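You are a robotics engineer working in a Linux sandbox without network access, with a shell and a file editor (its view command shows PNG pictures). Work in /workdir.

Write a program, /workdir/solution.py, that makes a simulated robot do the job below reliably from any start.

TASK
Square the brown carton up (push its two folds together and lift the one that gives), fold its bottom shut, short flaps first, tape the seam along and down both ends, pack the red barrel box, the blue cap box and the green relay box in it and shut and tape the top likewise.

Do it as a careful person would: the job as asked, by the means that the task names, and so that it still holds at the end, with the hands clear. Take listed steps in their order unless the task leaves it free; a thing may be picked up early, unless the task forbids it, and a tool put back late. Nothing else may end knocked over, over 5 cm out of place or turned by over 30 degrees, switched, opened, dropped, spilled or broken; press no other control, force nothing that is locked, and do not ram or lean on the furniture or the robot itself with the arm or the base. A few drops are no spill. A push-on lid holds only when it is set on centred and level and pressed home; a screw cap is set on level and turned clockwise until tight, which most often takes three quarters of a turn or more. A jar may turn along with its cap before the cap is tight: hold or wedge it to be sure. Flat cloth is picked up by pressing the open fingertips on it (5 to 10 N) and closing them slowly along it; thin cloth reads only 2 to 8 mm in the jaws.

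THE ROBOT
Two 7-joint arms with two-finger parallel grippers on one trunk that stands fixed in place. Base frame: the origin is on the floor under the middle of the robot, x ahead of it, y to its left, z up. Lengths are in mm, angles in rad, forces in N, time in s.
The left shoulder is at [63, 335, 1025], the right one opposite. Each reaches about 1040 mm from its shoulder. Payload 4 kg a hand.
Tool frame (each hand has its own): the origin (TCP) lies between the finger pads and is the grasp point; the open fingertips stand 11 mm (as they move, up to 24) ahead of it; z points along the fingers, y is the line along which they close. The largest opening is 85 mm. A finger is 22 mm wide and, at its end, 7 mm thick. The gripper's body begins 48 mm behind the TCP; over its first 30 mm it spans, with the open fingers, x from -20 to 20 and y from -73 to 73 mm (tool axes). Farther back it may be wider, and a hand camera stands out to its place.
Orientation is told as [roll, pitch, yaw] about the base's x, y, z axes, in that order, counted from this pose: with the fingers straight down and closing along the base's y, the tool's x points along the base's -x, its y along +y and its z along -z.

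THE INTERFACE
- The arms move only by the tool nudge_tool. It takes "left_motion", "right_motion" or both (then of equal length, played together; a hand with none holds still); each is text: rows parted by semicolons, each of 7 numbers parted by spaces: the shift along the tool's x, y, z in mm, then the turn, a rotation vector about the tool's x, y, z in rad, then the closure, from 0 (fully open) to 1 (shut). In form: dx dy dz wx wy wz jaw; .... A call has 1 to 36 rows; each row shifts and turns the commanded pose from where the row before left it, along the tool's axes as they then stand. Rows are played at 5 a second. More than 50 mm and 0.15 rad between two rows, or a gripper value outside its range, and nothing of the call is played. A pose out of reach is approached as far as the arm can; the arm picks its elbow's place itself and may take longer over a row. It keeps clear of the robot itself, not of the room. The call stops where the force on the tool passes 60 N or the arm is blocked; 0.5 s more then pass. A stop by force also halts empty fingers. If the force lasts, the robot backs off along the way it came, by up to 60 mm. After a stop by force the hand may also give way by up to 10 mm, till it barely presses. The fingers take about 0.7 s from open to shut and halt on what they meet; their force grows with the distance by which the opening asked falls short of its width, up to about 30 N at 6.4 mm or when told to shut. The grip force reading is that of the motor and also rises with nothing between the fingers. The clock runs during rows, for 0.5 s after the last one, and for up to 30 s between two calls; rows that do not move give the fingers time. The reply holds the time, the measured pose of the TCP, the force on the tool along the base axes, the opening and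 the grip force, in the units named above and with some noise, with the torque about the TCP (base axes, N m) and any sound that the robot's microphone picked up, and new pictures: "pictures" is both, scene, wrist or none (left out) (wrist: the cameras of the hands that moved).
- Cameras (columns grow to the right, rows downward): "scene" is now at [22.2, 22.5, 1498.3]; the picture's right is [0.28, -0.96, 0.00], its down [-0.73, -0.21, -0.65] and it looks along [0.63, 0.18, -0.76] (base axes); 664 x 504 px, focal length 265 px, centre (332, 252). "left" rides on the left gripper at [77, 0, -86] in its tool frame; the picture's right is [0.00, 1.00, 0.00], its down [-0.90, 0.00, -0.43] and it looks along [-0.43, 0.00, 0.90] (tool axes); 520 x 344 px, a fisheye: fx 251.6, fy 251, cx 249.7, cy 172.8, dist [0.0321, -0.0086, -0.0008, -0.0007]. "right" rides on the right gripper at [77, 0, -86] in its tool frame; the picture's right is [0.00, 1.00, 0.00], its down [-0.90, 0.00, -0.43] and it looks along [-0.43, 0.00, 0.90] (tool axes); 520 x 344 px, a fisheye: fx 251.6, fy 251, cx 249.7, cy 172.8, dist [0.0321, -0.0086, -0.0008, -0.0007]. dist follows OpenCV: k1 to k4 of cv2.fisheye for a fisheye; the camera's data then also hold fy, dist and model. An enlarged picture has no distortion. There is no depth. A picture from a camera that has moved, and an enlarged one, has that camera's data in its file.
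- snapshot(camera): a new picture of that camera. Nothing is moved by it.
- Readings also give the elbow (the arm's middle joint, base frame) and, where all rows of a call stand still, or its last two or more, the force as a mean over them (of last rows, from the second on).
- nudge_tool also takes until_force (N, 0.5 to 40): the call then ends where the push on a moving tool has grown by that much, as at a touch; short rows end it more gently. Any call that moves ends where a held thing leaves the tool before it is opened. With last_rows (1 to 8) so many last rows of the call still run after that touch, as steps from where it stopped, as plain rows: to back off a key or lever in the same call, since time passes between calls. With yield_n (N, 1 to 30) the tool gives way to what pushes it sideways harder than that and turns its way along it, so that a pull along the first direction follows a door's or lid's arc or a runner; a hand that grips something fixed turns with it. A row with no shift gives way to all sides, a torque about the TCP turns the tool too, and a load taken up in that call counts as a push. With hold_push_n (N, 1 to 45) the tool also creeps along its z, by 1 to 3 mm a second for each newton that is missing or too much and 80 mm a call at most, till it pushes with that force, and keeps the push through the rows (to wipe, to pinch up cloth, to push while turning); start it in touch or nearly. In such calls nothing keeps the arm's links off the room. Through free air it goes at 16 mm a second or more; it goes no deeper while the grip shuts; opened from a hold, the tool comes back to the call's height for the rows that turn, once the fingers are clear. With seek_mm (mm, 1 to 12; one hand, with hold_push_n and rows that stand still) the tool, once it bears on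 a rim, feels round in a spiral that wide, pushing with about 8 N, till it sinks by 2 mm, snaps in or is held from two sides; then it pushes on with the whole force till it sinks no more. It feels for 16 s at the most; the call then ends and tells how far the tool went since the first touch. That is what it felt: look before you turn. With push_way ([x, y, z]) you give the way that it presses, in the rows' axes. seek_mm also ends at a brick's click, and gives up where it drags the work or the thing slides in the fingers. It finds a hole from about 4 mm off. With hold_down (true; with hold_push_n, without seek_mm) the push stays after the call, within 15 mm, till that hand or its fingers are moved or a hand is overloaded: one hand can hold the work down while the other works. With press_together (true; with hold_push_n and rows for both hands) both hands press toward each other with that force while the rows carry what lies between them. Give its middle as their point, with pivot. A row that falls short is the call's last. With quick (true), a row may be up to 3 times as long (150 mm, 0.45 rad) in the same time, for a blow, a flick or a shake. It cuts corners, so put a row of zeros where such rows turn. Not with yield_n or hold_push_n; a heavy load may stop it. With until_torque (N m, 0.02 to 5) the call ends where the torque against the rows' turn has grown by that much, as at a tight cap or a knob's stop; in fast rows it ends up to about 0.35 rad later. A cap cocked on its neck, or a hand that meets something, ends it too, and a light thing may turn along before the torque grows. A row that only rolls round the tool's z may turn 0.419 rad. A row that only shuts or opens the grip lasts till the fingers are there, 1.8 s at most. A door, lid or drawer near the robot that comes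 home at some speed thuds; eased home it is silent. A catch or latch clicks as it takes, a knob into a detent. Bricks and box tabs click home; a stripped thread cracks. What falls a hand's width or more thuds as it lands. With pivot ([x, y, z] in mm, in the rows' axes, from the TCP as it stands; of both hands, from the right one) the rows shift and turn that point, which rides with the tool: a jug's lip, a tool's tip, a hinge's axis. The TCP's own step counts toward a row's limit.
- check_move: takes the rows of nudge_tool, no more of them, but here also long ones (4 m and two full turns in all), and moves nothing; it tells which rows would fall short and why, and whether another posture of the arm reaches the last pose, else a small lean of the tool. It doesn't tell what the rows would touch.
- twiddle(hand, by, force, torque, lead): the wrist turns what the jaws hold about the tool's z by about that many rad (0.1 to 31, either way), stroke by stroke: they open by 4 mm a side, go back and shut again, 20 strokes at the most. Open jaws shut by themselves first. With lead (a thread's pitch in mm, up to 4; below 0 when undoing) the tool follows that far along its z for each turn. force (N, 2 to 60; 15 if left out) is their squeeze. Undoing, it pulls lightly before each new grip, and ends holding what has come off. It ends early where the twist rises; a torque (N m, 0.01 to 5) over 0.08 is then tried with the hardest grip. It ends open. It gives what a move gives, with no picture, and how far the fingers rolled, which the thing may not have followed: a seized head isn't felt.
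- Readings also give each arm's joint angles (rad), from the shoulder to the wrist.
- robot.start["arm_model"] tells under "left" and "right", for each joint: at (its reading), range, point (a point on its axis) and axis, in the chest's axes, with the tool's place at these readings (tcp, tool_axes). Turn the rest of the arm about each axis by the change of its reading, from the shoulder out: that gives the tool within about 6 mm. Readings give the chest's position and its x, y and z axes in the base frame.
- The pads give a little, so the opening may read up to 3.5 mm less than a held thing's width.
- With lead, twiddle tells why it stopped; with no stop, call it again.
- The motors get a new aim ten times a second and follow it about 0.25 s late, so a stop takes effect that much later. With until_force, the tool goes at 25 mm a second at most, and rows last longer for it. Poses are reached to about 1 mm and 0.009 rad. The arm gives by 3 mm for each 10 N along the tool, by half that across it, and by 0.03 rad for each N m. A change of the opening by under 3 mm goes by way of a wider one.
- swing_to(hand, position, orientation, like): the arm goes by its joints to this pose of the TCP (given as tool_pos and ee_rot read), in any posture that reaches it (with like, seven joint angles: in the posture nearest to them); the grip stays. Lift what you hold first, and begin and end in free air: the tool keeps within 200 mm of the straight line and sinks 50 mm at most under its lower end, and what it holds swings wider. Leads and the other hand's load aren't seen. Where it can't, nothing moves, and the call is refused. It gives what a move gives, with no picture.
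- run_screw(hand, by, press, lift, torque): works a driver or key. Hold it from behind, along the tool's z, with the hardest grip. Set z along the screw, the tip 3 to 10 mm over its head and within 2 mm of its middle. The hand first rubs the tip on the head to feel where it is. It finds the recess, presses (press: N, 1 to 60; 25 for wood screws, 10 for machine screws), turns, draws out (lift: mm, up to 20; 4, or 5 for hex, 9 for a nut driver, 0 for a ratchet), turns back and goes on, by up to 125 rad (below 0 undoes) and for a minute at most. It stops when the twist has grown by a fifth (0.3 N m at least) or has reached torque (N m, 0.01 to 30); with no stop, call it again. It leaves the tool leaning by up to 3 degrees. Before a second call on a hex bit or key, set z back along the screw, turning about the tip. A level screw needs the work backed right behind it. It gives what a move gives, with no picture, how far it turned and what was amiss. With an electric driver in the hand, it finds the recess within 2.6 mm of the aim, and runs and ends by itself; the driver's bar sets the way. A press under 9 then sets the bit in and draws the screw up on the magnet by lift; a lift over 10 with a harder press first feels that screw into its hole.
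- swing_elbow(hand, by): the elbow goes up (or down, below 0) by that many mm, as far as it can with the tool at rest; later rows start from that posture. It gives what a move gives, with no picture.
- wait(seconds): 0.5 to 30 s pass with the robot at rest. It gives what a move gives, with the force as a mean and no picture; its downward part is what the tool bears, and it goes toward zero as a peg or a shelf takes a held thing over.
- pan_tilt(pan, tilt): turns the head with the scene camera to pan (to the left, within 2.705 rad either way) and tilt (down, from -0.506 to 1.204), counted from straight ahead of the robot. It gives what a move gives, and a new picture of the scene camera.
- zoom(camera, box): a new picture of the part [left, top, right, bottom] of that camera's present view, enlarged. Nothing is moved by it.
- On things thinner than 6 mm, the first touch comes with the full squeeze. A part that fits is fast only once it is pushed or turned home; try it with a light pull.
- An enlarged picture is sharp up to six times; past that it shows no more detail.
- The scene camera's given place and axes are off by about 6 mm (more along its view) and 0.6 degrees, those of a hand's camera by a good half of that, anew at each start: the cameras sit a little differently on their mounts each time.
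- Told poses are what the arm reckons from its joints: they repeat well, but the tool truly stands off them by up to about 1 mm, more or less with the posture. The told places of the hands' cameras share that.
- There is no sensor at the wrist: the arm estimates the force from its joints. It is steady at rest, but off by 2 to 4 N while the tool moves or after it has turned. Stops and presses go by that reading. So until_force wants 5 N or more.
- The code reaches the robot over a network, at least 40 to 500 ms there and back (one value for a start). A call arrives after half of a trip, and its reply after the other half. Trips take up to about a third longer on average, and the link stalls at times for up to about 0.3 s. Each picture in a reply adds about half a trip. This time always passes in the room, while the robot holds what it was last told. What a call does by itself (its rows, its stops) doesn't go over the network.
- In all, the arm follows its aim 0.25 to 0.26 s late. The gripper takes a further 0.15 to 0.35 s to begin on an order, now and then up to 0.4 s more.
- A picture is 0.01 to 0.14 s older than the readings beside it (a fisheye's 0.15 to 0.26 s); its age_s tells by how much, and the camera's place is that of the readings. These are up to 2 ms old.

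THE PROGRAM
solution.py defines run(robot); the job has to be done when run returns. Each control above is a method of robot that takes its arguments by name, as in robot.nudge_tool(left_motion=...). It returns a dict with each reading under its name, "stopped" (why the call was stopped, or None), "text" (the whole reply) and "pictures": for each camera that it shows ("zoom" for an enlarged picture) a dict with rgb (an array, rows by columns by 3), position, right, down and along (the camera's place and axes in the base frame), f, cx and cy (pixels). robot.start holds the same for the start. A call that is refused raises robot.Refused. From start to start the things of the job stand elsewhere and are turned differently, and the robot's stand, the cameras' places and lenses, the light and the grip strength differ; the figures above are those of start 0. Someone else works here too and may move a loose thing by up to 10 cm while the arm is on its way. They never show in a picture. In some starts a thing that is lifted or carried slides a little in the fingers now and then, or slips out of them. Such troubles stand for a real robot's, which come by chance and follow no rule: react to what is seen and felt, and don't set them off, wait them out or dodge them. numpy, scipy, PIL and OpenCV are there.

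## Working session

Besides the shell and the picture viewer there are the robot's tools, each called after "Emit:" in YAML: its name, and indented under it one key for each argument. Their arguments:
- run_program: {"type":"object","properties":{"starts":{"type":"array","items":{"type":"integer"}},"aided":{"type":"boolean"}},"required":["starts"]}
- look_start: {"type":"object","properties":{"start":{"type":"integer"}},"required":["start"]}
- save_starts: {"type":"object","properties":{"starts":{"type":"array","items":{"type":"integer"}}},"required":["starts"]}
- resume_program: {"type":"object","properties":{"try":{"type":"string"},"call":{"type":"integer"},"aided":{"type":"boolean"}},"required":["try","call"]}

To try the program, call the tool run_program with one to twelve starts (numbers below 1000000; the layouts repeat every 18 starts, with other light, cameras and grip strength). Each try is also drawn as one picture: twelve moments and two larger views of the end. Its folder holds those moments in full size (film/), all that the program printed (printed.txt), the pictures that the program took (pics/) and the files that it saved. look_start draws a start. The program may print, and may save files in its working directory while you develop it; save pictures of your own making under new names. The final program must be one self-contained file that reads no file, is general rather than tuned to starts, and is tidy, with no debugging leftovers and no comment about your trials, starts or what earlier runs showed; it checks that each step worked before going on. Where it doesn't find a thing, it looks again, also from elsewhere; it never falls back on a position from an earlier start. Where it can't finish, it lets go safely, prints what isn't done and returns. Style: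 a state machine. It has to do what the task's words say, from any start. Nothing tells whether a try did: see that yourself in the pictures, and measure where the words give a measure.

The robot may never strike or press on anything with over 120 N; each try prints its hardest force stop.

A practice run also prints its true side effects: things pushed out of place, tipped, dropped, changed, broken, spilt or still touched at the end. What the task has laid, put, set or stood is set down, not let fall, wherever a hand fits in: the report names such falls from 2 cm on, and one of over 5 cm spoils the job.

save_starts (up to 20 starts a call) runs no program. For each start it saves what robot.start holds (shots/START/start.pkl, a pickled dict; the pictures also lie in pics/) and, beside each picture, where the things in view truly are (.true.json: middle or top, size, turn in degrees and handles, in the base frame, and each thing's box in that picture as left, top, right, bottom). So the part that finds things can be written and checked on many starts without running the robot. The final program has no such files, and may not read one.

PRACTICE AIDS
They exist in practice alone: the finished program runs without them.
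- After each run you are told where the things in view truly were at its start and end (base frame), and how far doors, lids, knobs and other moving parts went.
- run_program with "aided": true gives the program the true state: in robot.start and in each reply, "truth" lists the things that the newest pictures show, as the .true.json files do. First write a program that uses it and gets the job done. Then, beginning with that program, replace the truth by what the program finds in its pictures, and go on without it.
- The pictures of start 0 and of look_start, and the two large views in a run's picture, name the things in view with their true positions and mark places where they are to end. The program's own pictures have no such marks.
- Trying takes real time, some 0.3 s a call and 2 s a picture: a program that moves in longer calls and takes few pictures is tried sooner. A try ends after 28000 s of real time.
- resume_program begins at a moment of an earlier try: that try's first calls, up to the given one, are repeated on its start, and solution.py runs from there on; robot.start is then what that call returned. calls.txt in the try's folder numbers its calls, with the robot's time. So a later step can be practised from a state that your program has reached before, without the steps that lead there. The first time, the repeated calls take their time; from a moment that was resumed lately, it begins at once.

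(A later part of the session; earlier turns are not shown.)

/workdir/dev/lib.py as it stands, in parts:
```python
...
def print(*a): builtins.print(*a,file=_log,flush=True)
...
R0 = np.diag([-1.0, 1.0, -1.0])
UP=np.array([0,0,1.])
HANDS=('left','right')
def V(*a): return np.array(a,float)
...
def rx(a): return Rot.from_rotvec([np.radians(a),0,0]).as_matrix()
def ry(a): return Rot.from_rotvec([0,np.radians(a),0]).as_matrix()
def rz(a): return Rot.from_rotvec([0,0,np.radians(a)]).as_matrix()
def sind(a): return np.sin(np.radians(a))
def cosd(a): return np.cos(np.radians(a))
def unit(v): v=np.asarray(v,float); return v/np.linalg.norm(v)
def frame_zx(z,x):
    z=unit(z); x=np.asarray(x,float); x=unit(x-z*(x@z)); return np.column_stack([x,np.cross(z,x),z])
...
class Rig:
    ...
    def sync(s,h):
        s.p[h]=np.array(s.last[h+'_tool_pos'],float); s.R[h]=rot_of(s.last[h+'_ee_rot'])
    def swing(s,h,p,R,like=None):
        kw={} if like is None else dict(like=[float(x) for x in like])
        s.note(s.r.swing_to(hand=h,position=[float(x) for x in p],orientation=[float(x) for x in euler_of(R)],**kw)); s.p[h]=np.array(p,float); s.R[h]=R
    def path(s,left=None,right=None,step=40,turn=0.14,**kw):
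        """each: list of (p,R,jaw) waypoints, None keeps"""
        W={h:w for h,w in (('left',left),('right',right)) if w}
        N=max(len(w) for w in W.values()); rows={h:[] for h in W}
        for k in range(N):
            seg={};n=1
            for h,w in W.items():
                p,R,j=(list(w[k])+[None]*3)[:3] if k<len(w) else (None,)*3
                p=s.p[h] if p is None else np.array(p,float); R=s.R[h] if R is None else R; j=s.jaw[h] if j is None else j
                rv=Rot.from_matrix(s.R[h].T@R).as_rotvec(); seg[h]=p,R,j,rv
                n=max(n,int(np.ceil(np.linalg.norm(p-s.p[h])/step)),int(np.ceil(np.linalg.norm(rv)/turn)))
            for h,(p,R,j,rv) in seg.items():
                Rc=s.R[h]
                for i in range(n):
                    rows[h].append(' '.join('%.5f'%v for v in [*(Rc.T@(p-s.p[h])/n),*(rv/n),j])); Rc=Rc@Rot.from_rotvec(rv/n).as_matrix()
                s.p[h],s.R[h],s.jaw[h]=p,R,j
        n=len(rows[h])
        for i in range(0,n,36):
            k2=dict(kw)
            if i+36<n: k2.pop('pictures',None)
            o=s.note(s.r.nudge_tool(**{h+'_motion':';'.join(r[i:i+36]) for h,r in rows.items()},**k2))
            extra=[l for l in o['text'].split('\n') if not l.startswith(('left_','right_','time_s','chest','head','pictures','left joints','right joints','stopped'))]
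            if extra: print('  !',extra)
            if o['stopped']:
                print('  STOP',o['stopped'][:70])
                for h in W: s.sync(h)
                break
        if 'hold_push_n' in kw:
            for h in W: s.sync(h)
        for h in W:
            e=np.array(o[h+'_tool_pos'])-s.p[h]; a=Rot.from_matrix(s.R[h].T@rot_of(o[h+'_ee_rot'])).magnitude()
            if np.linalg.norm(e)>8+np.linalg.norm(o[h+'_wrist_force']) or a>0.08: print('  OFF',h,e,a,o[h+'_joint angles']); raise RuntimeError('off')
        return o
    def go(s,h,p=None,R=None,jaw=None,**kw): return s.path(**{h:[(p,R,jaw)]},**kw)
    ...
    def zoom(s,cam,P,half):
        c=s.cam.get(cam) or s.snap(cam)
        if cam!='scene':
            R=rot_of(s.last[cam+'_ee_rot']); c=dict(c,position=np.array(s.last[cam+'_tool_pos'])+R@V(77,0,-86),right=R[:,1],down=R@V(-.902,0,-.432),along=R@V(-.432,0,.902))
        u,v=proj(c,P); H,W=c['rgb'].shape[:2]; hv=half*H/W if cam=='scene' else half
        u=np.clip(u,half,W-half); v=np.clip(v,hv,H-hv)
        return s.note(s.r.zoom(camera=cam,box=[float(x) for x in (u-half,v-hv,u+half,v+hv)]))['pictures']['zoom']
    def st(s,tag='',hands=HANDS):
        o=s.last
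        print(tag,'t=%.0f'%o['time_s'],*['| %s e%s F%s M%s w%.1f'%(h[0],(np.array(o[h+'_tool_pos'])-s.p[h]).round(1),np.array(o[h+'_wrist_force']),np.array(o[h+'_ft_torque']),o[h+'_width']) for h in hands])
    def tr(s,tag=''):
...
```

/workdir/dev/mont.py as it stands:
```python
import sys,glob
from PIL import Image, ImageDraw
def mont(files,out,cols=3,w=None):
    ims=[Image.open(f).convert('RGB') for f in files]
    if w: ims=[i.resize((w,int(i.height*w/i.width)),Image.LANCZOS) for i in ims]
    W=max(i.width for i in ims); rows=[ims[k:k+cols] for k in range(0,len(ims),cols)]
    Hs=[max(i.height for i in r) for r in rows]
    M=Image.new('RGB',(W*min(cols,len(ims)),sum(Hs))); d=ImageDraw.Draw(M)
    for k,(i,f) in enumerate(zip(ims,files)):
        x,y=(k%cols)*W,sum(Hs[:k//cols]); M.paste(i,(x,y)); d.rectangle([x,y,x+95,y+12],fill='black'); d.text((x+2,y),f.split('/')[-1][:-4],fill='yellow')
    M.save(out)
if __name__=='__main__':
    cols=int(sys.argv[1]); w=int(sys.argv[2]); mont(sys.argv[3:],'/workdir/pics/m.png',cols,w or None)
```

Emit:
resume_program:
  try: "009_start2"
  call: 6
  aided: true

```text
start 2: the program ran to its end; ended at 55 s after 26 calls; force stops 0; side effects: w carton left is still touched; w gun is still touched; picture: runs/010_start2/film.png
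truly, at the start (base frame, mm): brown carton middle [609.0, 67.0, 742.0], turned -90.0 degrees; red barrel box middle [492.0, 369.0, 755.0], turned 170.0 degrees; brown carton inside top [566.0, 67.0, 818.0], turned -90.0 degrees; blue cap box middle [788.0, 323.0, 758.0], turned -32.0 degrees; green relay box middle [647.0, 330.0, 756.0], turned 145.0 degrees; brown carton back bottom flap middle [521.0, -83.0, 751.0], turned to 0.0 degrees (shut 90.0, open 0.0); brown carton back wall middle [607.0, -83.0, 751.0], turned to 178.0 degrees (shut 90.0, open 0.0); brown carton back top flap middle [694.0, -84.0, 751.0], turned to 0.0 degrees (shut 90.0, open 0.0); brown carton front bottom flap middle [522.0, 67.0, 742.0], turned to 0.0 degrees (shut 90.0, open 0.0); brown carton left bottom flap middle [526.0, 102.0, 748.0], turned to 0.0 degrees (shut 90.0, open 0.0); brown carton left wall middle [609.0, 102.0, 748.0], turned to 2.0 degrees (shut 90.0, open 0.0); brown carton front top flap middle [695.0, 66.0, 742.0], turned to 0.0 degrees (shut 90.0, open 0.0); brown carton left top flap middle [691.0, 101.0, 748.0], turned to 0.0 degrees (shut 90.0, open 0.0); red tape gun middle [609.0, -331.0, 769.0], turned 10.0 degrees; leaflet middle [919.0, 10.0, 873.0], turned -90.0 degrees
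truly, at the end (base frame, mm): brown carton middle [609.0, 66.0, 742.0], turned -91.0 degrees; red barrel box middle [492.0, 369.0, 755.0], turned 170.0 degrees; brown carton inside top [567.0, 67.0, 818.0], turned -91.0 degrees; blue cap box middle [788.0, 323.0, 758.0], turned -32.0 degrees; green relay box middle [647.0, 330.0, 756.0], turned 145.0 degrees; brown carton left wall middle [610.0, 101.0, 748.0], turned to 2.0 degrees (shut 90.0, open 0.0); red tape gun middle [639.0, -45.0, 834.0], turned -178.0 degrees; brown carton left top flap middle [692.0, 100.0, 748.0], turned to 0.0 degrees (shut 90.0, open 0.0); brown carton left bottom flap middle [527.0, 102.0, 748.0], turned to 0.0 degrees (shut 90.0, open 0.0); brown carton front top flap middle [695.0, 65.0, 742.0], turned to 0.2 degrees (shut 90.0, open 0.0); brown carton back top flap middle [694.0, -85.0, 751.0], turned to 0.0 degrees (shut 90.0, open 0.0); brown carton front bottom flap middle [523.0, 67.0, 742.0], turned to 0.1 degrees (shut 90.0, open 0.0); brown carton back wall middle [607.0, -84.0, 751.0], turned to 178.0 degrees (shut 90.0, open 0.0); brown carton back bottom flap middle [521.0, -83.0, 751.0], turned to 0.4 degrees (shut 90.0, open 0.0); brown carton right bottom flap middle [524.0, -118.0, 744.0], turned to -0.0 degrees (shut 90.0, open 0.0); leaflet middle [919.0, 10.0, 873.0], turned -90.0 degrees
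truly, parts that move: brown carton back bottom flap turns from 90 (shut) to 0 (open) degrees: 0 at the start, 0 to 0.5 on the way, 0.4 at the end; brown carton back wall turns from 90 (shut) to 0 (open) degrees: 178 at the start, 178 to 178 on the way, 178 at the end; brown carton back top flap turns from 90 (shut) to 0 (open) degrees: 0 at the start, 0 to 0 on the way, 0 at the end; brown carton front bottom flap turns from 90 (shut) to 0 (open) degrees: 0 at the start, 0 to 0.1 on the way, 0.1 at the end; brown carton left bottom flap turns from 90 (shut) to 0 (open) degrees: 0 at the start, 0 to 0 on the way, 0 at the end; brown carton left wall turns from 90 (shut) to 0 (open) degrees: 2 at the start, 2 to 2 on the way, 2 at the end; brown carton front top flap turns from 90 (shut) to 0 (open) degrees: 0 at the start, 0 to 0.2 on the way, 0.2 at the end; brown carton left top flap turns from 90 (shut) to 0 (open) degrees: 0 at the start, 0 to 0 on the way, 0 at the end
```

```bash
cd /workdir; D=$(ls -d runs/*|tail -1); grep -v "^left\|^chest" $D/log.txt; python3 dev/mont.py 3 500 $D/pics/*zoom.png
```

```text
half gun [ 47. -17.   6.] [-45.   0.   2.] t=23 | r e[ 0.5 -0.7  0.6] F[-4.5  0.8 -3.2] M[ 0.11 -0.46 -0.61] w22.0
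up gun [ 48. -17.   6.] [-46.   0.   1.] t=27 | r e[ 0.5  0.  -0.6] F[-3.3 -0.2 -4.2] M[ 0.13 -0.14 -0.61] w22.0
[-0.522, 1.196, -0.234, 1.098, -1.131, 1.763, -0.864]
vertical gun [ 51. -18.   7.] [-42.  -0.  -1.] t=29 | r e[ 0.   0.8 -0.7] F[-4.  -2.1 -3.5] M[-0.04  0.12 -0.74] w22.0
30 gun [ 50. -17.   8.] [-43.  -0.  -1.] t=31 | r e[ 0.2  0.2 -0.4] F[-2.3 -1.5 -4.1] M[ 0.08  0.04 -0.45] w22.0
24 gun [ 51. -17.   7.] [-43.  -0.  -1.] t=32 | r e[0.2 0.1 5.2] F[-1.9 -0.4  4.5] M[ 0.04  0.11 -0.49] w22.0
20 gun [ 50. -17.   6.] [-43.  -1.  -0.] t=33 | r e[0.7 0.9 8.7] F[-0.6 -0.7  6.9] M[ 0.28  0.22 -0.34] w22.0
16 gun [ 50. -17.   6.] [-43.  -1.  -0.] t=34 | r e[ 0.8  0.9 12.4] F[-0.6 -1.2 11.8] M[ 0.36  0.28 -0.41] w22.0
30 gun [ 50. -17.   5.] [-43.  -1.   0.] t=36 | r e[ 1.8  1.1 12. ] F[-0.8 -1.2 10.2] M[ 0.51  0.25 -0.55] w22.0
10 gun [ 49. -17.   5.] [-44.  -1.   1.] t=37 | r e[ 0.8  1.6 11.8] F[-1.8 -1.  11.9] M[ 0.24  0.26 -0.64] w22.0
-20 gun [ 49. -17.   3.] [-45.  -1.   3.] t=38 | r e[ 0.9  1.5 10.7] F[-1.6 -0.3 11.3] M[ 0.24  0.17 -0.67] w22.0
-50 gun [ 48. -17.   3.] [-45.  -0.   4.] t=40 | r e[ 0.9  1.6 10. ] F[-2.5  0.5 11.6] M[ 0.37  0.33 -0.68] w22.0
-80 gun [ 48. -17.   3.] [-45.  -1.   4.] t=42 | r e[0.9 0.9 9.7] F[-1.6 -0.4 11.6] M[ 0.32  0.18 -0.52] w22.0
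20 gun [ 49. -15.   2.] [-45.  -3.   4.] t=44 | r e[-0.8  0.4  1.2] F[-3.9 -0.2  1.7] M[ 0.26  0.58 -0.54] w23.2
35 gun [ 49. -15.   3.] [-45.  -3.   4.] t=46 | r e[-0.6 -0.2  0.2] F[-3.4 -1.9 -1.5] M[ 0.24  0.24 -0.46] w23.2
42 gun [ 48. -16.   1.] [-46.  -2.   3.] t=47 | r e[ 0.4  1.  12.1] F[-4.9 -2.5 12.3] M[ 0.27  0.63 -0.37] w22.3
48 gun [ 48. -14.   2.] [-47.  -3.   5.] t=49 | r e[ 4.   0.9 22.9] F[ 1.3 -2.  24.7] M[ 0.16  0.67 -0.42] w23.2
54 gun [48. -2. -0.] [-45. -15.   4.] t=50 | r e[ 1.9  2.5 16.7] F[-1.6  0.  18.3] M[ 0.16  1.05 -0.59] w30.4
60 gun [49. -1. -0.] [-44. -16.   4.] t=52 | r e[ 7.2  2.2 25. ] F[ 5.5  2.  26.4] M[-0.07  1.26 -0.49] w31.3
away gun [ 42. -17.   2.] [-51.  -0.   4.] t=54 | r e[-0.3 -0.2 -1.3] F[-2.8 -2.1 -2.8] M[-0.12 -0.19 -0.48] w22.0
[{'name': 'red tape gun', 'centre': [640.0, -45.0, 834.0], 'size': [307.0, 125.0, 58.0], 'yaw': -178.0, 'tilt': 89, 'foot_top_z': [702.0, 965.0], 'handles': [[712.0, -43.0, 896.0]]}]
```

View /workdir/pics/m.png

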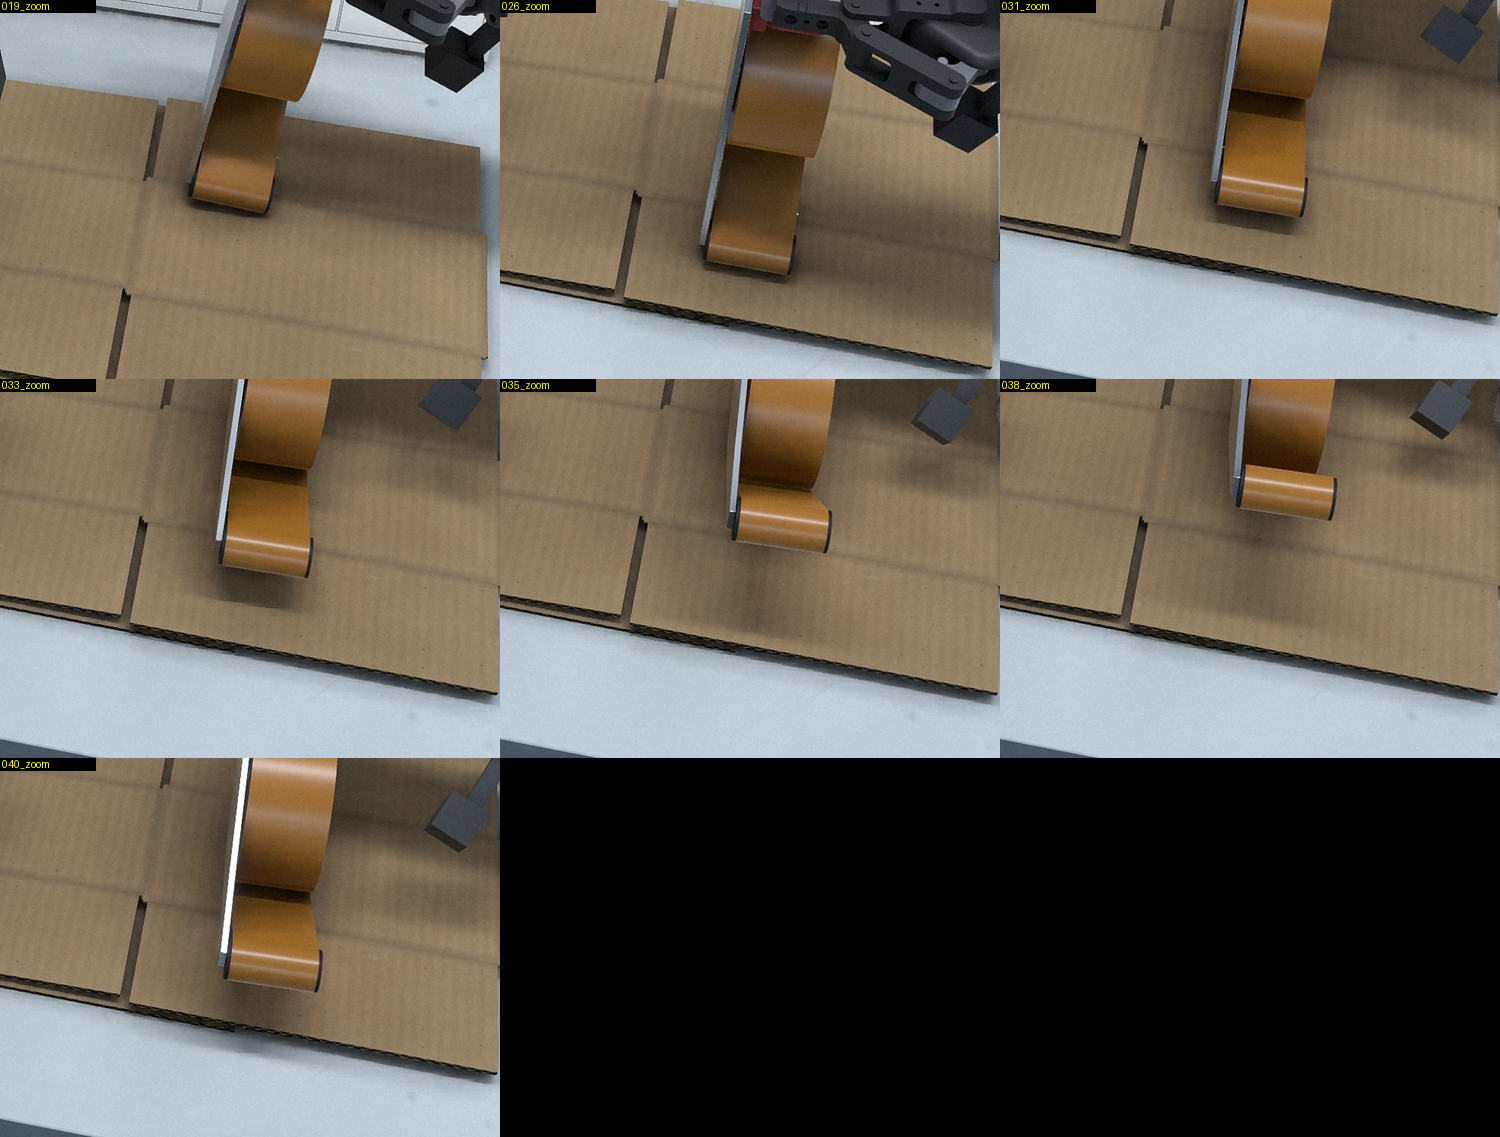

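```bash
cd /workdir; tail -3 runs/010_start2/calls.txt
cat > dev/e1.py <<'EOF'
def run(robot):
    g=Rig(robot); T=g.T
    c=V(609,67,740); A=np.eye(3)
    P=lambda x,y,z: c+A@V(x,y,z)
    H=rz(180)@R0; hp=V(-42-141.5,-17+50.5,4)
    Gv=np.column_stack([[0,0,-1],[1,0,0],[0,-1,0]])
    r=P(0,-210,80)
    g.go('right',r+Gv@hp,Gv@H,step=30,pictures='scene'); g.zoom('scene',P(0,-160,0),70)
    g.go('left',g.p['left']+100*UP)
    g.go('left',g.p['left']+100*UP)
    g.swing('left',P(-30,0,170),rx(-55)@rz(180)@R0,[0,1,0,1.2,1,1.2,0])
    g.zoom('left',P(0,-170,40),110)
    g.zoom('left',r,40)
EOF
cat dev/lib.py dev/e1.py > solution.py
```

```text
30 52.1 s zoom
31 54.5 s nudge_tool
32 55.0 s zoom
```

Emit:
resume_program:
  try: "010_start2"
  call: 32
  aided: true

```text
start 2: the program ran to its end; ended at 68 s after 8 calls; force stops 0; side effects: w gun is still touched; picture: runs/011_start2/film.png
truly, at the start (base frame, mm): brown carton middle [609.0, 67.0, 742.0], turned -90.0 degrees; red barrel box middle [492.0, 369.0, 755.0], turned 170.0 degrees; brown carton inside top [566.0, 67.0, 818.0], turned -90.0 degrees; blue cap box middle [788.0, 323.0, 758.0], turned -32.0 degrees; green relay box middle [647.0, 330.0, 756.0], turned 145.0 degrees; brown carton back bottom flap middle [521.0, -83.0, 751.0], turned to 0.0 degrees (shut 90.0, open 0.0); brown carton back wall middle [607.0, -83.0, 751.0], turned to 178.0 degrees (shut 90.0, open 0.0); brown carton back top flap middle [694.0, -84.0, 751.0], turned to 0.0 degrees (shut 90.0, open 0.0); brown carton front bottom flap middle [522.0, 67.0, 742.0], turned to 0.0 degrees (shut 90.0, open 0.0); brown carton left bottom flap middle [526.0, 102.0, 748.0], turned to 0.0 degrees (shut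 90.0, open 0.0); brown carton left wall middle [609.0, 102.0, 748.0], turned to 2.0 degrees (shut 90.0, open 0.0); brown carton front top flap middle [695.0, 66.0, 742.0], turned to 0.0 degrees (shut 90.0, open 0.0); brown carton left top flap middle [691.0, 101.0, 748.0], turned to 0.0 degrees (shut 90.0, open 0.0); red tape gun middle [609.0, -331.0, 769.0], turned 10.0 degrees; leaflet middle [919.0, 10.0, 873.0], turned -90.0 degrees
truly, at the end (base frame, mm): brown carton middle [609.0, 66.0, 742.0], turned -91.0 degrees; red barrel box middle [492.0, 369.0, 755.0], turned 170.0 degrees; brown carton inside top [567.0, 67.0, 818.0], turned -91.0 degrees; blue cap box middle [788.0, 323.0, 758.0], turned -32.0 degrees; green relay box middle [647.0, 330.0, 756.0], turned 145.0 degrees; red tape gun middle [660.0, -144.0, 962.0], turned -104.0 degrees; brown carton left wall middle [609.0, 101.0, 748.0], turned to 2.0 degrees (shut 90.0, open 0.0); brown carton left bottom flap middle [527.0, 102.0, 748.0], turned to 0.0 degrees (shut 90.0, open 0.0); brown carton front bottom flap middle [523.0, 67.0, 742.0], turned to 0.1 degrees (shut 90.0, open 0.0); brown carton left top flap middle [692.0, 100.0, 748.0], turned to 0.0 degrees (shut 90.0, open 0.0); brown carton front top flap middle [695.0, 65.0, 742.0], turned to 0.2 degrees (shut 90.0, open 0.0); brown carton back wall middle [607.0, -84.0, 751.0], turned to 178.0 degrees (shut 90.0, open 0.0); brown carton back bottom flap middle [521.0, -83.0, 751.0], turned to 0.4 degrees (shut 90.0, open 0.0); brown carton back top flap middle [694.0, -85.0, 751.0], turned to 0.0 degrees (shut 90.0, open 0.0); leaflet middle [919.0, 10.0, 873.0], turned -90.0 degrees
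truly, parts that move: brown carton back bottom flap turns from 90 (shut) to 0 (open) degrees: 0 at the start, 0 to 0.5 on the way, 0.4 at the end; brown carton back wall turns from 90 (shut) to 0 (open) degrees: 178 at the start, 178 to 178 on the way, 178 at the end; brown carton back top flap turns from 90 (shut) to 0 (open) degrees: 0 at the start, 0 to 0 on the way, 0 at the end; brown carton front bottom flap turns from 90 (shut) to 0 (open) degrees: 0 at the start, 0 to 0.1 on the way, 0.1 at the end; brown carton left bottom flap turns from 90 (shut) to 0 (open) degrees: 0 at the start, 0 to 0 on the way, 0 at the end; brown carton left wall turns from 90 (shut) to 0 (open) degrees: 2 at the start, 2 to 2 on the way, 2 at the end; brown carton front top flap turns from 90 (shut) to 0 (open) degrees: 0 at the start, 0 to 0.2 on the way, 0.2 at the end; brown carton left top flap turns from 90 (shut) to 0 (open) degrees: 0 at the start, 0 to 0 on the way, 0 at the end
```

```bash
cd /workdir; D=$(ls -d runs/*|tail -1); grep -v "^left\|^chest" $D/log.txt; python3 dev/mont.py 3 500 $D/pics/*zoom.png
```

```text
(no output)
```

View /workdir/pics/m.png

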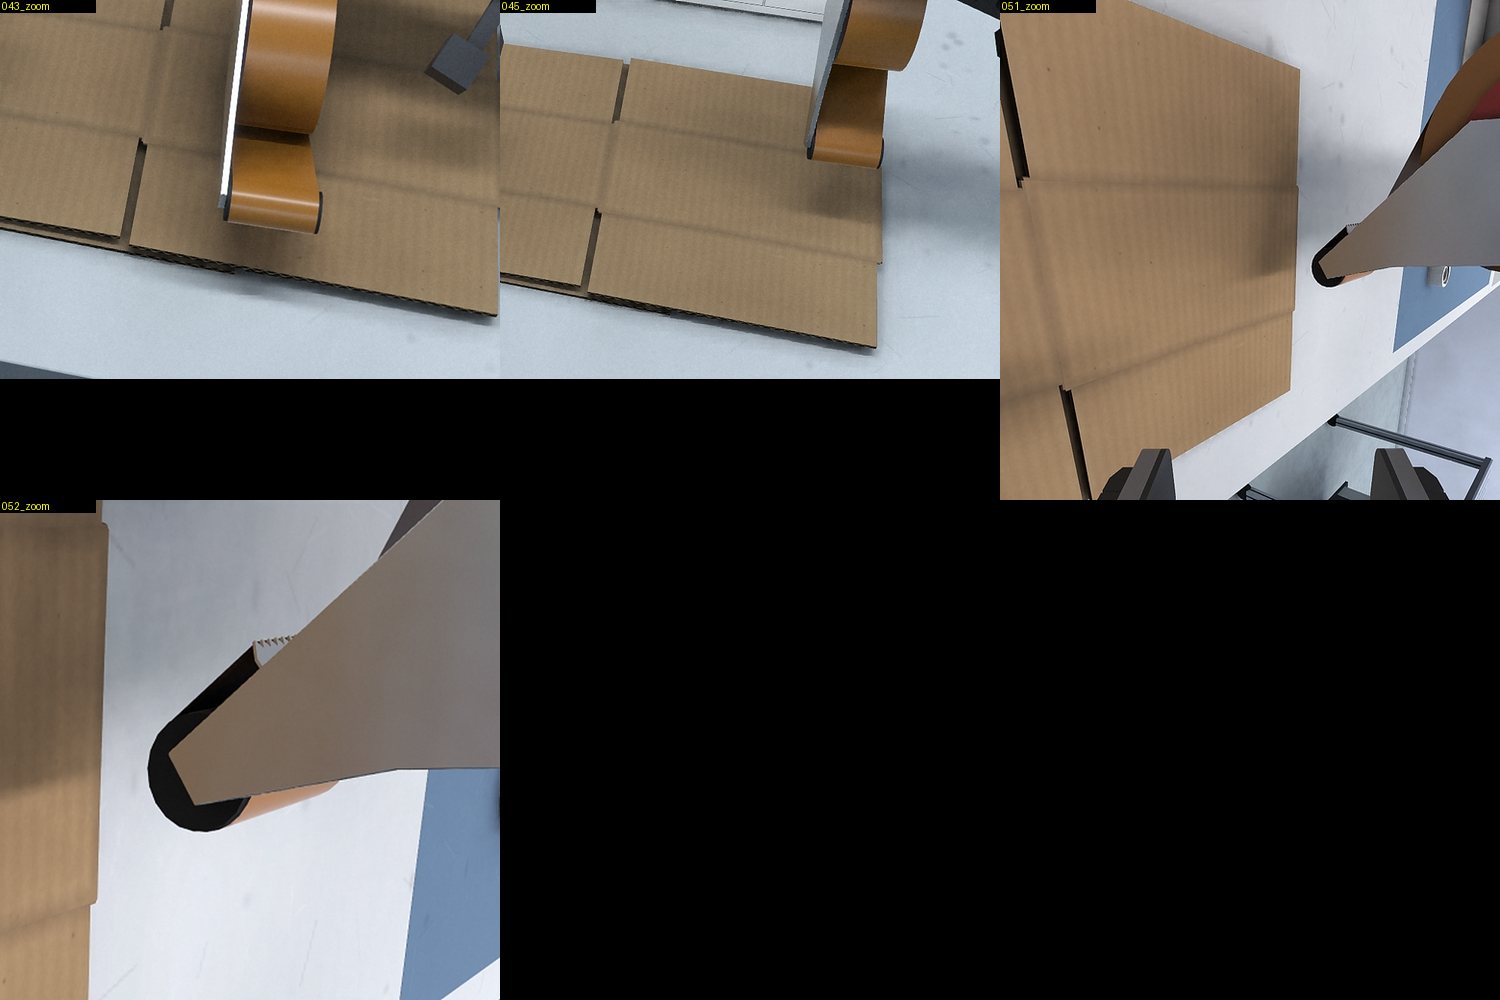

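```bash
cd /workdir
python3 - <<'EOF'
s=open('/workdir/dev/lib.py').read()
old=s[s.index("            if o['stopped']:"):s.index("        if 'hold_push_n' in kw:")]
new='''            if o['stopped']:
                print('  STOP',o['stopped'][:70])
                for h in W: s.sync(h)
                if 'left the tool' in o['stopped']:
                    k=i+int(o['stopped'].split('row ')[1].split()[0].strip(':'))-1
                    return s.path(**{h:dense[h][k:] for h in W},step=max(step,10),turn=turn,**kw)
                break
'''
s=s.replace(old,new)
s=s.replace("rows={h:[] for h in W}","rows={h:[] for h in W}; dense={h:[] for h in W}")
s=s.replace("Rc=Rc@Rot.from_rotvec(rv/n).as_matrix()\n","Rc=Rc@Rot.from_rotvec(rv/n).as_matrix(); dense[h].append((s.p[h]+(p-s.p[h])*(i+1)/n,Rc,j))\n")
s+='''    def q(s,tag=''): print(tag,'q',*[np.array(s.last[h+'_joint angles']).round(1) for h in HANDS],'call',s.r._n if False else '')
def lead(jaw): return float(np.interp(jaw,[0,.18,.35,.6,1],[11,16.3,20,23,24]))
SG={'left':1,'right':-1}
def both(f): return [f(h) for h in HANDS]
'''
s=s.replace(",'call',s.r._n if False else '')",")")
open('/workdir/dev/lib.py','w').write(s)
EOF
cat > dev/steps.py <<'EOF'
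def square(g):
    T=g.T
    c=V(*T['brown carton']['centre']); c[2]=740; A=rz(T['brown carton']['yaw']+90)
    P=lambda x,y,z: c+A@V(x,y,z)
    RL=A@rz(-90)@R0; RR=A@rz(90)@R0
    g.swing('left',P(0,150,220),RL,[0.3,0.6,0,1.5,0,1.0,-1.9])
    g.swing('right',P(0,-290,220),RR,[0.2,0.6,0,1.5,0,1.0,-1.3])
    g.path([(P(0,128,40),None,0.35),(P(0,128,21),)],[(P(0,-280,40),None,0.35),(P(0,-280,21),)])
    g.path([(P(0,121-20,20),)],[(P(0,-271+20,19),)],step=5)
    def pose(th,pre,tilt):
        r=P(0,-110-150*cosd(th)-3.2*sind(th)-11+pre,21+150*(sind(th)-sind(2))-np.clip(th-50,0,15))
        Rl=A@rx(-tilt)@rz(-90)@R0
        l=P(0,110+3.2*sind(th)-pre,1+22*sind(tilt))-Rl@V(-11,0,20)
        return (l,Rl),(r,)
    W=[pose(*a) for a in ((6,20,0),(12,16,0),(20,10,0),(30,5,0),(45,2,0),(60,0,5),(75,0,15),(90,0,30),(96,0,30))]
    g.path([w[0] for w in W],[w[1] for w in W],step=8)
    g.path([(None,),(g.p['left']+A@V(0,20,60),)],[(g.p['right']+A@V(0,-90,0),),(g.p['right']+A@V(0,-120,30),)],step=15)
    g.path([(P(0,180,200),A@rz(-170)@R0)],[(P(0,-260,200),A@rz(170)@R0)],pictures='scene'); g.tr('squared')
def sq_pose(h,C,F,half,a,beta=35,jaw=0.18):
    n=V(0,-SG[h],0); u=ry(a)@UP
    R=F@frame_zx(n*cosd(beta)-u*sind(beta),u)
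    return (C+F@(-n*half)-R@V(11,0,lead(jaw)),R,jaw)
def tumble(g,C0,F0,C1,F1,half,a0,a1,zmax,gap=25):
    g.path(*both(lambda h:[sq_pose(h,C0+80*UP,F0,half+gap,a0),sq_pose(h,C0,F0,half+gap,a0)])); g.q()
    g.path(*both(lambda h:[sq_pose(h,C0,F0,half-6,a0)]),step=6); g.st('squeezed'); g.tr()
    rv=Rot.from_matrix(F1@F0.T).as_rotvec()
    def w(h,t,z=None):
        C=C0+(C1-C0)*t
        if z is not None: C[2]=z
        return sq_pose(h,C,Rot.from_rotvec(rv*t).as_matrix()@F0,half-6,a0+(a1-a0)*t)
    g.path(*both(lambda h:[w(h,t,740+zmax) for t in np.linspace(0,1,16)]+[w(h,1,C1[2]+8)]),step=15,pictures='scene'); g.st('turned'); g.tr(); g.q()
    g.path(*both(lambda h:[w(h,1)]),step=3); g.st('down')
    g.path(*both(lambda h:[sq_pose(h,C1,F1,half+gap,a1)]),step=6)
    g.path(*both(lambda h:[sq_pose(h,C1+80*UP,F1,half+gap+30,0,50)]),pictures='scene'); g.tr('free')
def stand_pose(g,end):
    T=g.T; pv={n:V(*T[n+' '+end+' flap']['pivot']) for n in('front','back','left','right')}
    c=sum(pv.values())/4; c[2]=740
    u=unit((pv['left']-pv['right'])*V(1,1,0)); v=unit((pv['back']-pv['front'])*V(1,1,0))
    print('pose',c,np.degrees(np.arctan2(u[1],u[0])).round(1),np.degrees(np.arctan2(v[1],v[0])).round(1),[(n,pv[n][2],T[n+' '+end+' flap']['time']) for n in pv])
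    return c,np.degrees(np.arctan2(u[1],u[0])),np.degrees(np.arctan2(v[1],v[0]))
def pinch_pose(h,c,au,av,z,jaw,tilt=20):
    # au: direction right wall -> left wall; av: front -> back
    s=SG[h]; v=V(cosd(av),sind(av),0)
    R=frame_zx(-UP*cosd(tilt)+s*v*sind(tilt),s*v)
    return (c+s*111.6*V(cosd(au),sind(au),0)+z*UP,R,jaw)
EOF
cat > dev/e1.py <<'EOF'
def run(robot):
    g=Rig(robot); T=g.T
    square(g)
    A=rz(T['brown carton']['yaw']+90); C0=(V(*T['brown carton']['centre'])+V(*T['back wall']['centre']))/2; C0[2]=740+75
    tumble(g,C0,A,V(570,-20,740+123),np.eye(3),113.2,-45,45,160,35)
    c,au,av=stand_pose(g,'bottom')
    g.path(*both(lambda h:[(c+V(0,SG[h]*200,300),),pinch_pose(h,c,au,av,290,0.35),pinch_pose(h,c,au,av,225,0.35)])); g.q()
    g.path(*both(lambda h:[(None,None,1)]),pictures='scene'); g.st('pinched'); g.tr()
EOF
cat dev/lib.py dev/steps.py dev/e1.py > solution.py
cat > dev/show.sh <<'EOF'
#!/bin/bash
# usage: show.sh cols width pattern
cd /workdir; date; D=$(ls -d runs/*|tail -1); cat $D/log.txt; [ -n "$1" ] && python3 dev/mont.py $1 $2 $(ls $D/pics/*${3}.png | tail -${4:-12})
EOF
chmod +x dev/show.sh
```

```text
(no output)
```

Emit:
run_program:
  starts: [2]
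  aided: true

```text
start 2: the program ran to its end; ended at 50 s after 15 calls; force stops 0; side effects: none; picture: runs/012_start2/film.png
truly, at the start (base frame, mm): brown carton middle [609.0, 67.0, 742.0], turned -90.0 degrees; red barrel box middle [492.0, 369.0, 755.0], turned 170.0 degrees; brown carton inside top [566.0, 67.0, 818.0], turned -90.0 degrees; blue cap box middle [788.0, 323.0, 758.0], turned -32.0 degrees; green relay box middle [647.0, 330.0, 756.0], turned 145.0 degrees; brown carton back bottom flap middle [521.0, -83.0, 751.0], turned to 0.0 degrees (shut 90.0, open 0.0); brown carton back wall middle [607.0, -83.0, 751.0], turned to 178.0 degrees (shut 90.0, open 0.0); brown carton back top flap middle [694.0, -84.0, 751.0], turned to 0.0 degrees (shut 90.0, open 0.0); brown carton front bottom flap middle [522.0, 67.0, 742.0], turned to 0.0 degrees (shut 90.0, open 0.0); brown carton left bottom flap middle [526.0, 102.0, 748.0], turned to 0.0 degrees (shut 90.0, open 0.0); brown carton left wall middle [609.0, 102.0, 748.0], turned to 2.0 degrees (shut 90.0, open 0.0); brown carton front top flap middle [695.0, 66.0, 742.0], turned to 0.0 degrees (shut 90.0, open 0.0); brown carton left top flap middle [691.0, 101.0, 748.0], turned to 0.0 degrees (shut 90.0, open 0.0); red tape gun middle [609.0, -331.0, 769.0], turned 10.0 degrees; leaflet middle [919.0, 10.0, 873.0], turned -90.0 degrees
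truly, at the end (base frame, mm): brown carton middle [609.0, 68.0, 742.0], turned -90.0 degrees; red barrel box middle [492.0, 369.0, 755.0], turned 170.0 degrees; brown carton inside top [567.0, 68.0, 818.0], turned -90.0 degrees; blue cap box middle [788.0, 323.0, 758.0], turned -32.0 degrees; green relay box middle [647.0, 330.0, 756.0], turned 145.0 degrees; brown carton back wall middle [609.0, -51.0, 836.0], turned to 143.0 degrees (shut 90.0, open 0.0); brown carton left wall middle [609.0, 120.0, 790.0], turned to 37.0 degrees (shut 90.0, open 0.0); brown carton right bottom flap middle [526.0, -103.0, 787.0], turned to -0.0 degrees (shut 90.0, open 0.0); brown carton back bottom flap middle [522.0, -51.0, 836.0], turned to 0.0 degrees (shut 90.0, open 0.0); brown carton left bottom flap middle [526.0, 119.0, 790.0], turned to 0.0 degrees (shut 90.0, open 0.0); brown carton right top flap middle [691.0, -103.0, 787.0], turned to -0.0 degrees (shut 90.0, open 0.0); brown carton back top flap middle [695.0, -51.0, 836.0], turned to 0.0 degrees (shut 90.0, open 0.0); brown carton left top flap middle [691.0, 120.0, 790.0], turned to 0.0 degrees (shut 90.0, open 0.0); brown carton front bottom flap middle [522.0, 68.0, 742.0], turned to 0.1 degrees (shut 90.0, open 0.0); red tape gun middle [609.0, -331.0, 769.0], turned 10.0 degrees; brown carton front top flap middle [695.0, 68.0, 742.0], turned to 0.0 degrees (shut 90.0, open 0.0)
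truly, parts that move: brown carton back bottom flap turns from 90 (shut) to 0 (open) degrees: 0 at the start, 0 to 0 on the way, 0 at the end; brown carton back wall turns from 90 (shut) to 0 (open) degrees: 178 at the start, 81.8 to 178 on the way, 143 at the end; brown carton back top flap turns from 90 (shut) to 0 (open) degrees: 0 at the start, 0 to 0 on the way, 0 at the end; brown carton front bottom flap turns from 90 (shut) to 0 (open) degrees: 0 at the start, 0 to 0.1 on the way, 0.1 at the end; brown carton left bottom flap turns from 90 (shut) to 0 (open) degrees: 0 at the start, 0 to 0 on the way, 0 at the end; brown carton left wall turns from 90 (shut) to 0 (open) degrees: 2 at the start, 2 to 98.2 on the way, 37 at the end; brown carton front top flap turns from 90 (shut) to 0 (open) degrees: 0 at the start, 0 to 0 on the way, 0 at the end; brown carton left top flap turns from 90 (shut) to 0 (open) degrees: 0 at the start, 0 to 0 on the way, 0 at the end
```

```bash
/workdir/dev/show.sh 2 560 scene 4
```

```text
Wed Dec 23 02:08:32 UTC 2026
squared C[609.0, 68.0, 742.0] y-90 t0 Bb=0 Bt=0 BW=143 Fb=0.1 Ft=0 Lb=0 Lt=0 LW=37 Rb=-0
  ! ['the left upper arm leant on something, up to 26 N', 'stops so far: 1']
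  STOP stopped in row 15 (left hand): the arm was blocked (upper arm on somet
 q [-0.7  0.8 -0.9  2.1  0.9 -0.2  0.7] [-0.6  0.8 -0.9  2.1  0.7 -0.2  0.8]
  ! ['the left upper arm leant on something, up to 78 N', 'hardest press of base, trunk or arm so far: 75 N', 'stops so far: 2']
  STOP stopped in row 4 (left hand): the arm was blocked (upper arm on someth
squeezed t=38 | l e[0. 0. 0.] F[ 2.   1.  -0.5] M[-0.25 -0.01 -0.23] w70.4 | r e[0. 0. 0.] F[-1.5  1.1  0.9] M[ 0.17 -0.25 -0.41] w70.4
 C[609.0, 68.0, 742.0] y-90 t0 Bb=0 Bt=0 BW=143 Fb=0.1 Ft=0 Lb=0 Lt=0 LW=37 Rb=-0
  ! ['the left upper arm leant on something, up to 81 N', 'hardest press of base, trunk or arm so far: 80 N', 'stops so far: 3']
  STOP stopped in row 2 (left hand): the arm was blocked (upper arm on someth
turned t=40 | l e[0. 0. 0.] F[ 1.8 -0.1  1.2] M[ 0.    0.19 -0.18] w70.4 | r e[0. 0. 0.] F[-2.4  2.4 -0.1] M[ 0.06 -0.39 -0.51] w70.4
 C[609.0, 68.0, 742.0] y-90 t0 Bb=0 Bt=0 BW=143 Fb=0.1 Ft=0 Lb=0 Lt=0 LW=37 Rb=-0
 q [-0.7  0.8 -0.8  2.1  1.1 -0.3  0.6] [-0.7  0.9 -0.9  2.1  0.8 -0.2  0.9]
  ! ['the left upper arm leant on something, up to 26 N', 'hardest press of base, trunk or arm so far: 80 N', 'stops so far: 4']
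  STOP stopped in row 3 (left hand): the arm was blocked (upper arm on someth
down t=42 | l e[0. 0. 0.] F[ 0.   2.1 -0.6] M[-0.35 -0.11 -0.15] w70.4 | r e[0. 0. 0.] F[ 0.4  1.9 -1.3] M[ 0.23 -0.27 -0.06] w70.1
  ! ['the left upper arm leant on something, up to 46 N', 'hardest press of base, trunk or arm so far: 80 N', 'stops so far: 5']
  STOP stopped in row 1 (left hand): the arm was blocked (upper arm on someth
  ! ['the left upper arm leant on something, up to 22 N', 'hardest press of base, trunk or arm so far: 80 N', 'stops so far: 6']
  STOP stopped in row 1 (left hand): the arm was blocked (upper arm on someth
free C[609.0, 68.0, 742.0] y-90 t0 Bb=0 Bt=0 BW=143 Fb=0.1 Ft=0 Lb=0 Lt=0 LW=37 Rb=-0
pose [562.75   8.25 740.  ] 90.3 -90.0 [('front', np.float64(742.0), 45.3), ('back', np.float64(836.0), 45.3), ('left', np.float64(790.0), 45.3), ('right', np.float64(787.0), 45.3)]
  ! ['the left upper arm leant on something, up to 43 N', 'hardest press of base, trunk or arm so far: 80 N', 'stops so far: 7']
  STOP stopped in row 1 (left hand): the arm was blocked (upper arm on someth
 q [-0.7  0.8 -0.9  2.   1.4 -0.1  0.3] [-0.7  0.9 -1.   2.   0.9 -0.1  0.8]
  ! ['hardest press of base, trunk or arm so far: 80 N', 'stops so far: 7']
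pinched t=49 | l e[ 0.  -0.1  0.2] F[ 1.9  0.5 -1.3] M[-0.18  0.   -0.17] w0.0 | r e[-0.1  0.1 -0.2] F[-0.8  2.  -1. ] M[ 0.2  -0.34 -0.32] w0.0
 C[609.0, 68.0, 742.0] y-90 t0 Bb=0 Bt=0 BW=143 Fb=0.1 Ft=0 Lb=0 Lt=0 LW=37 Rb=-0
```

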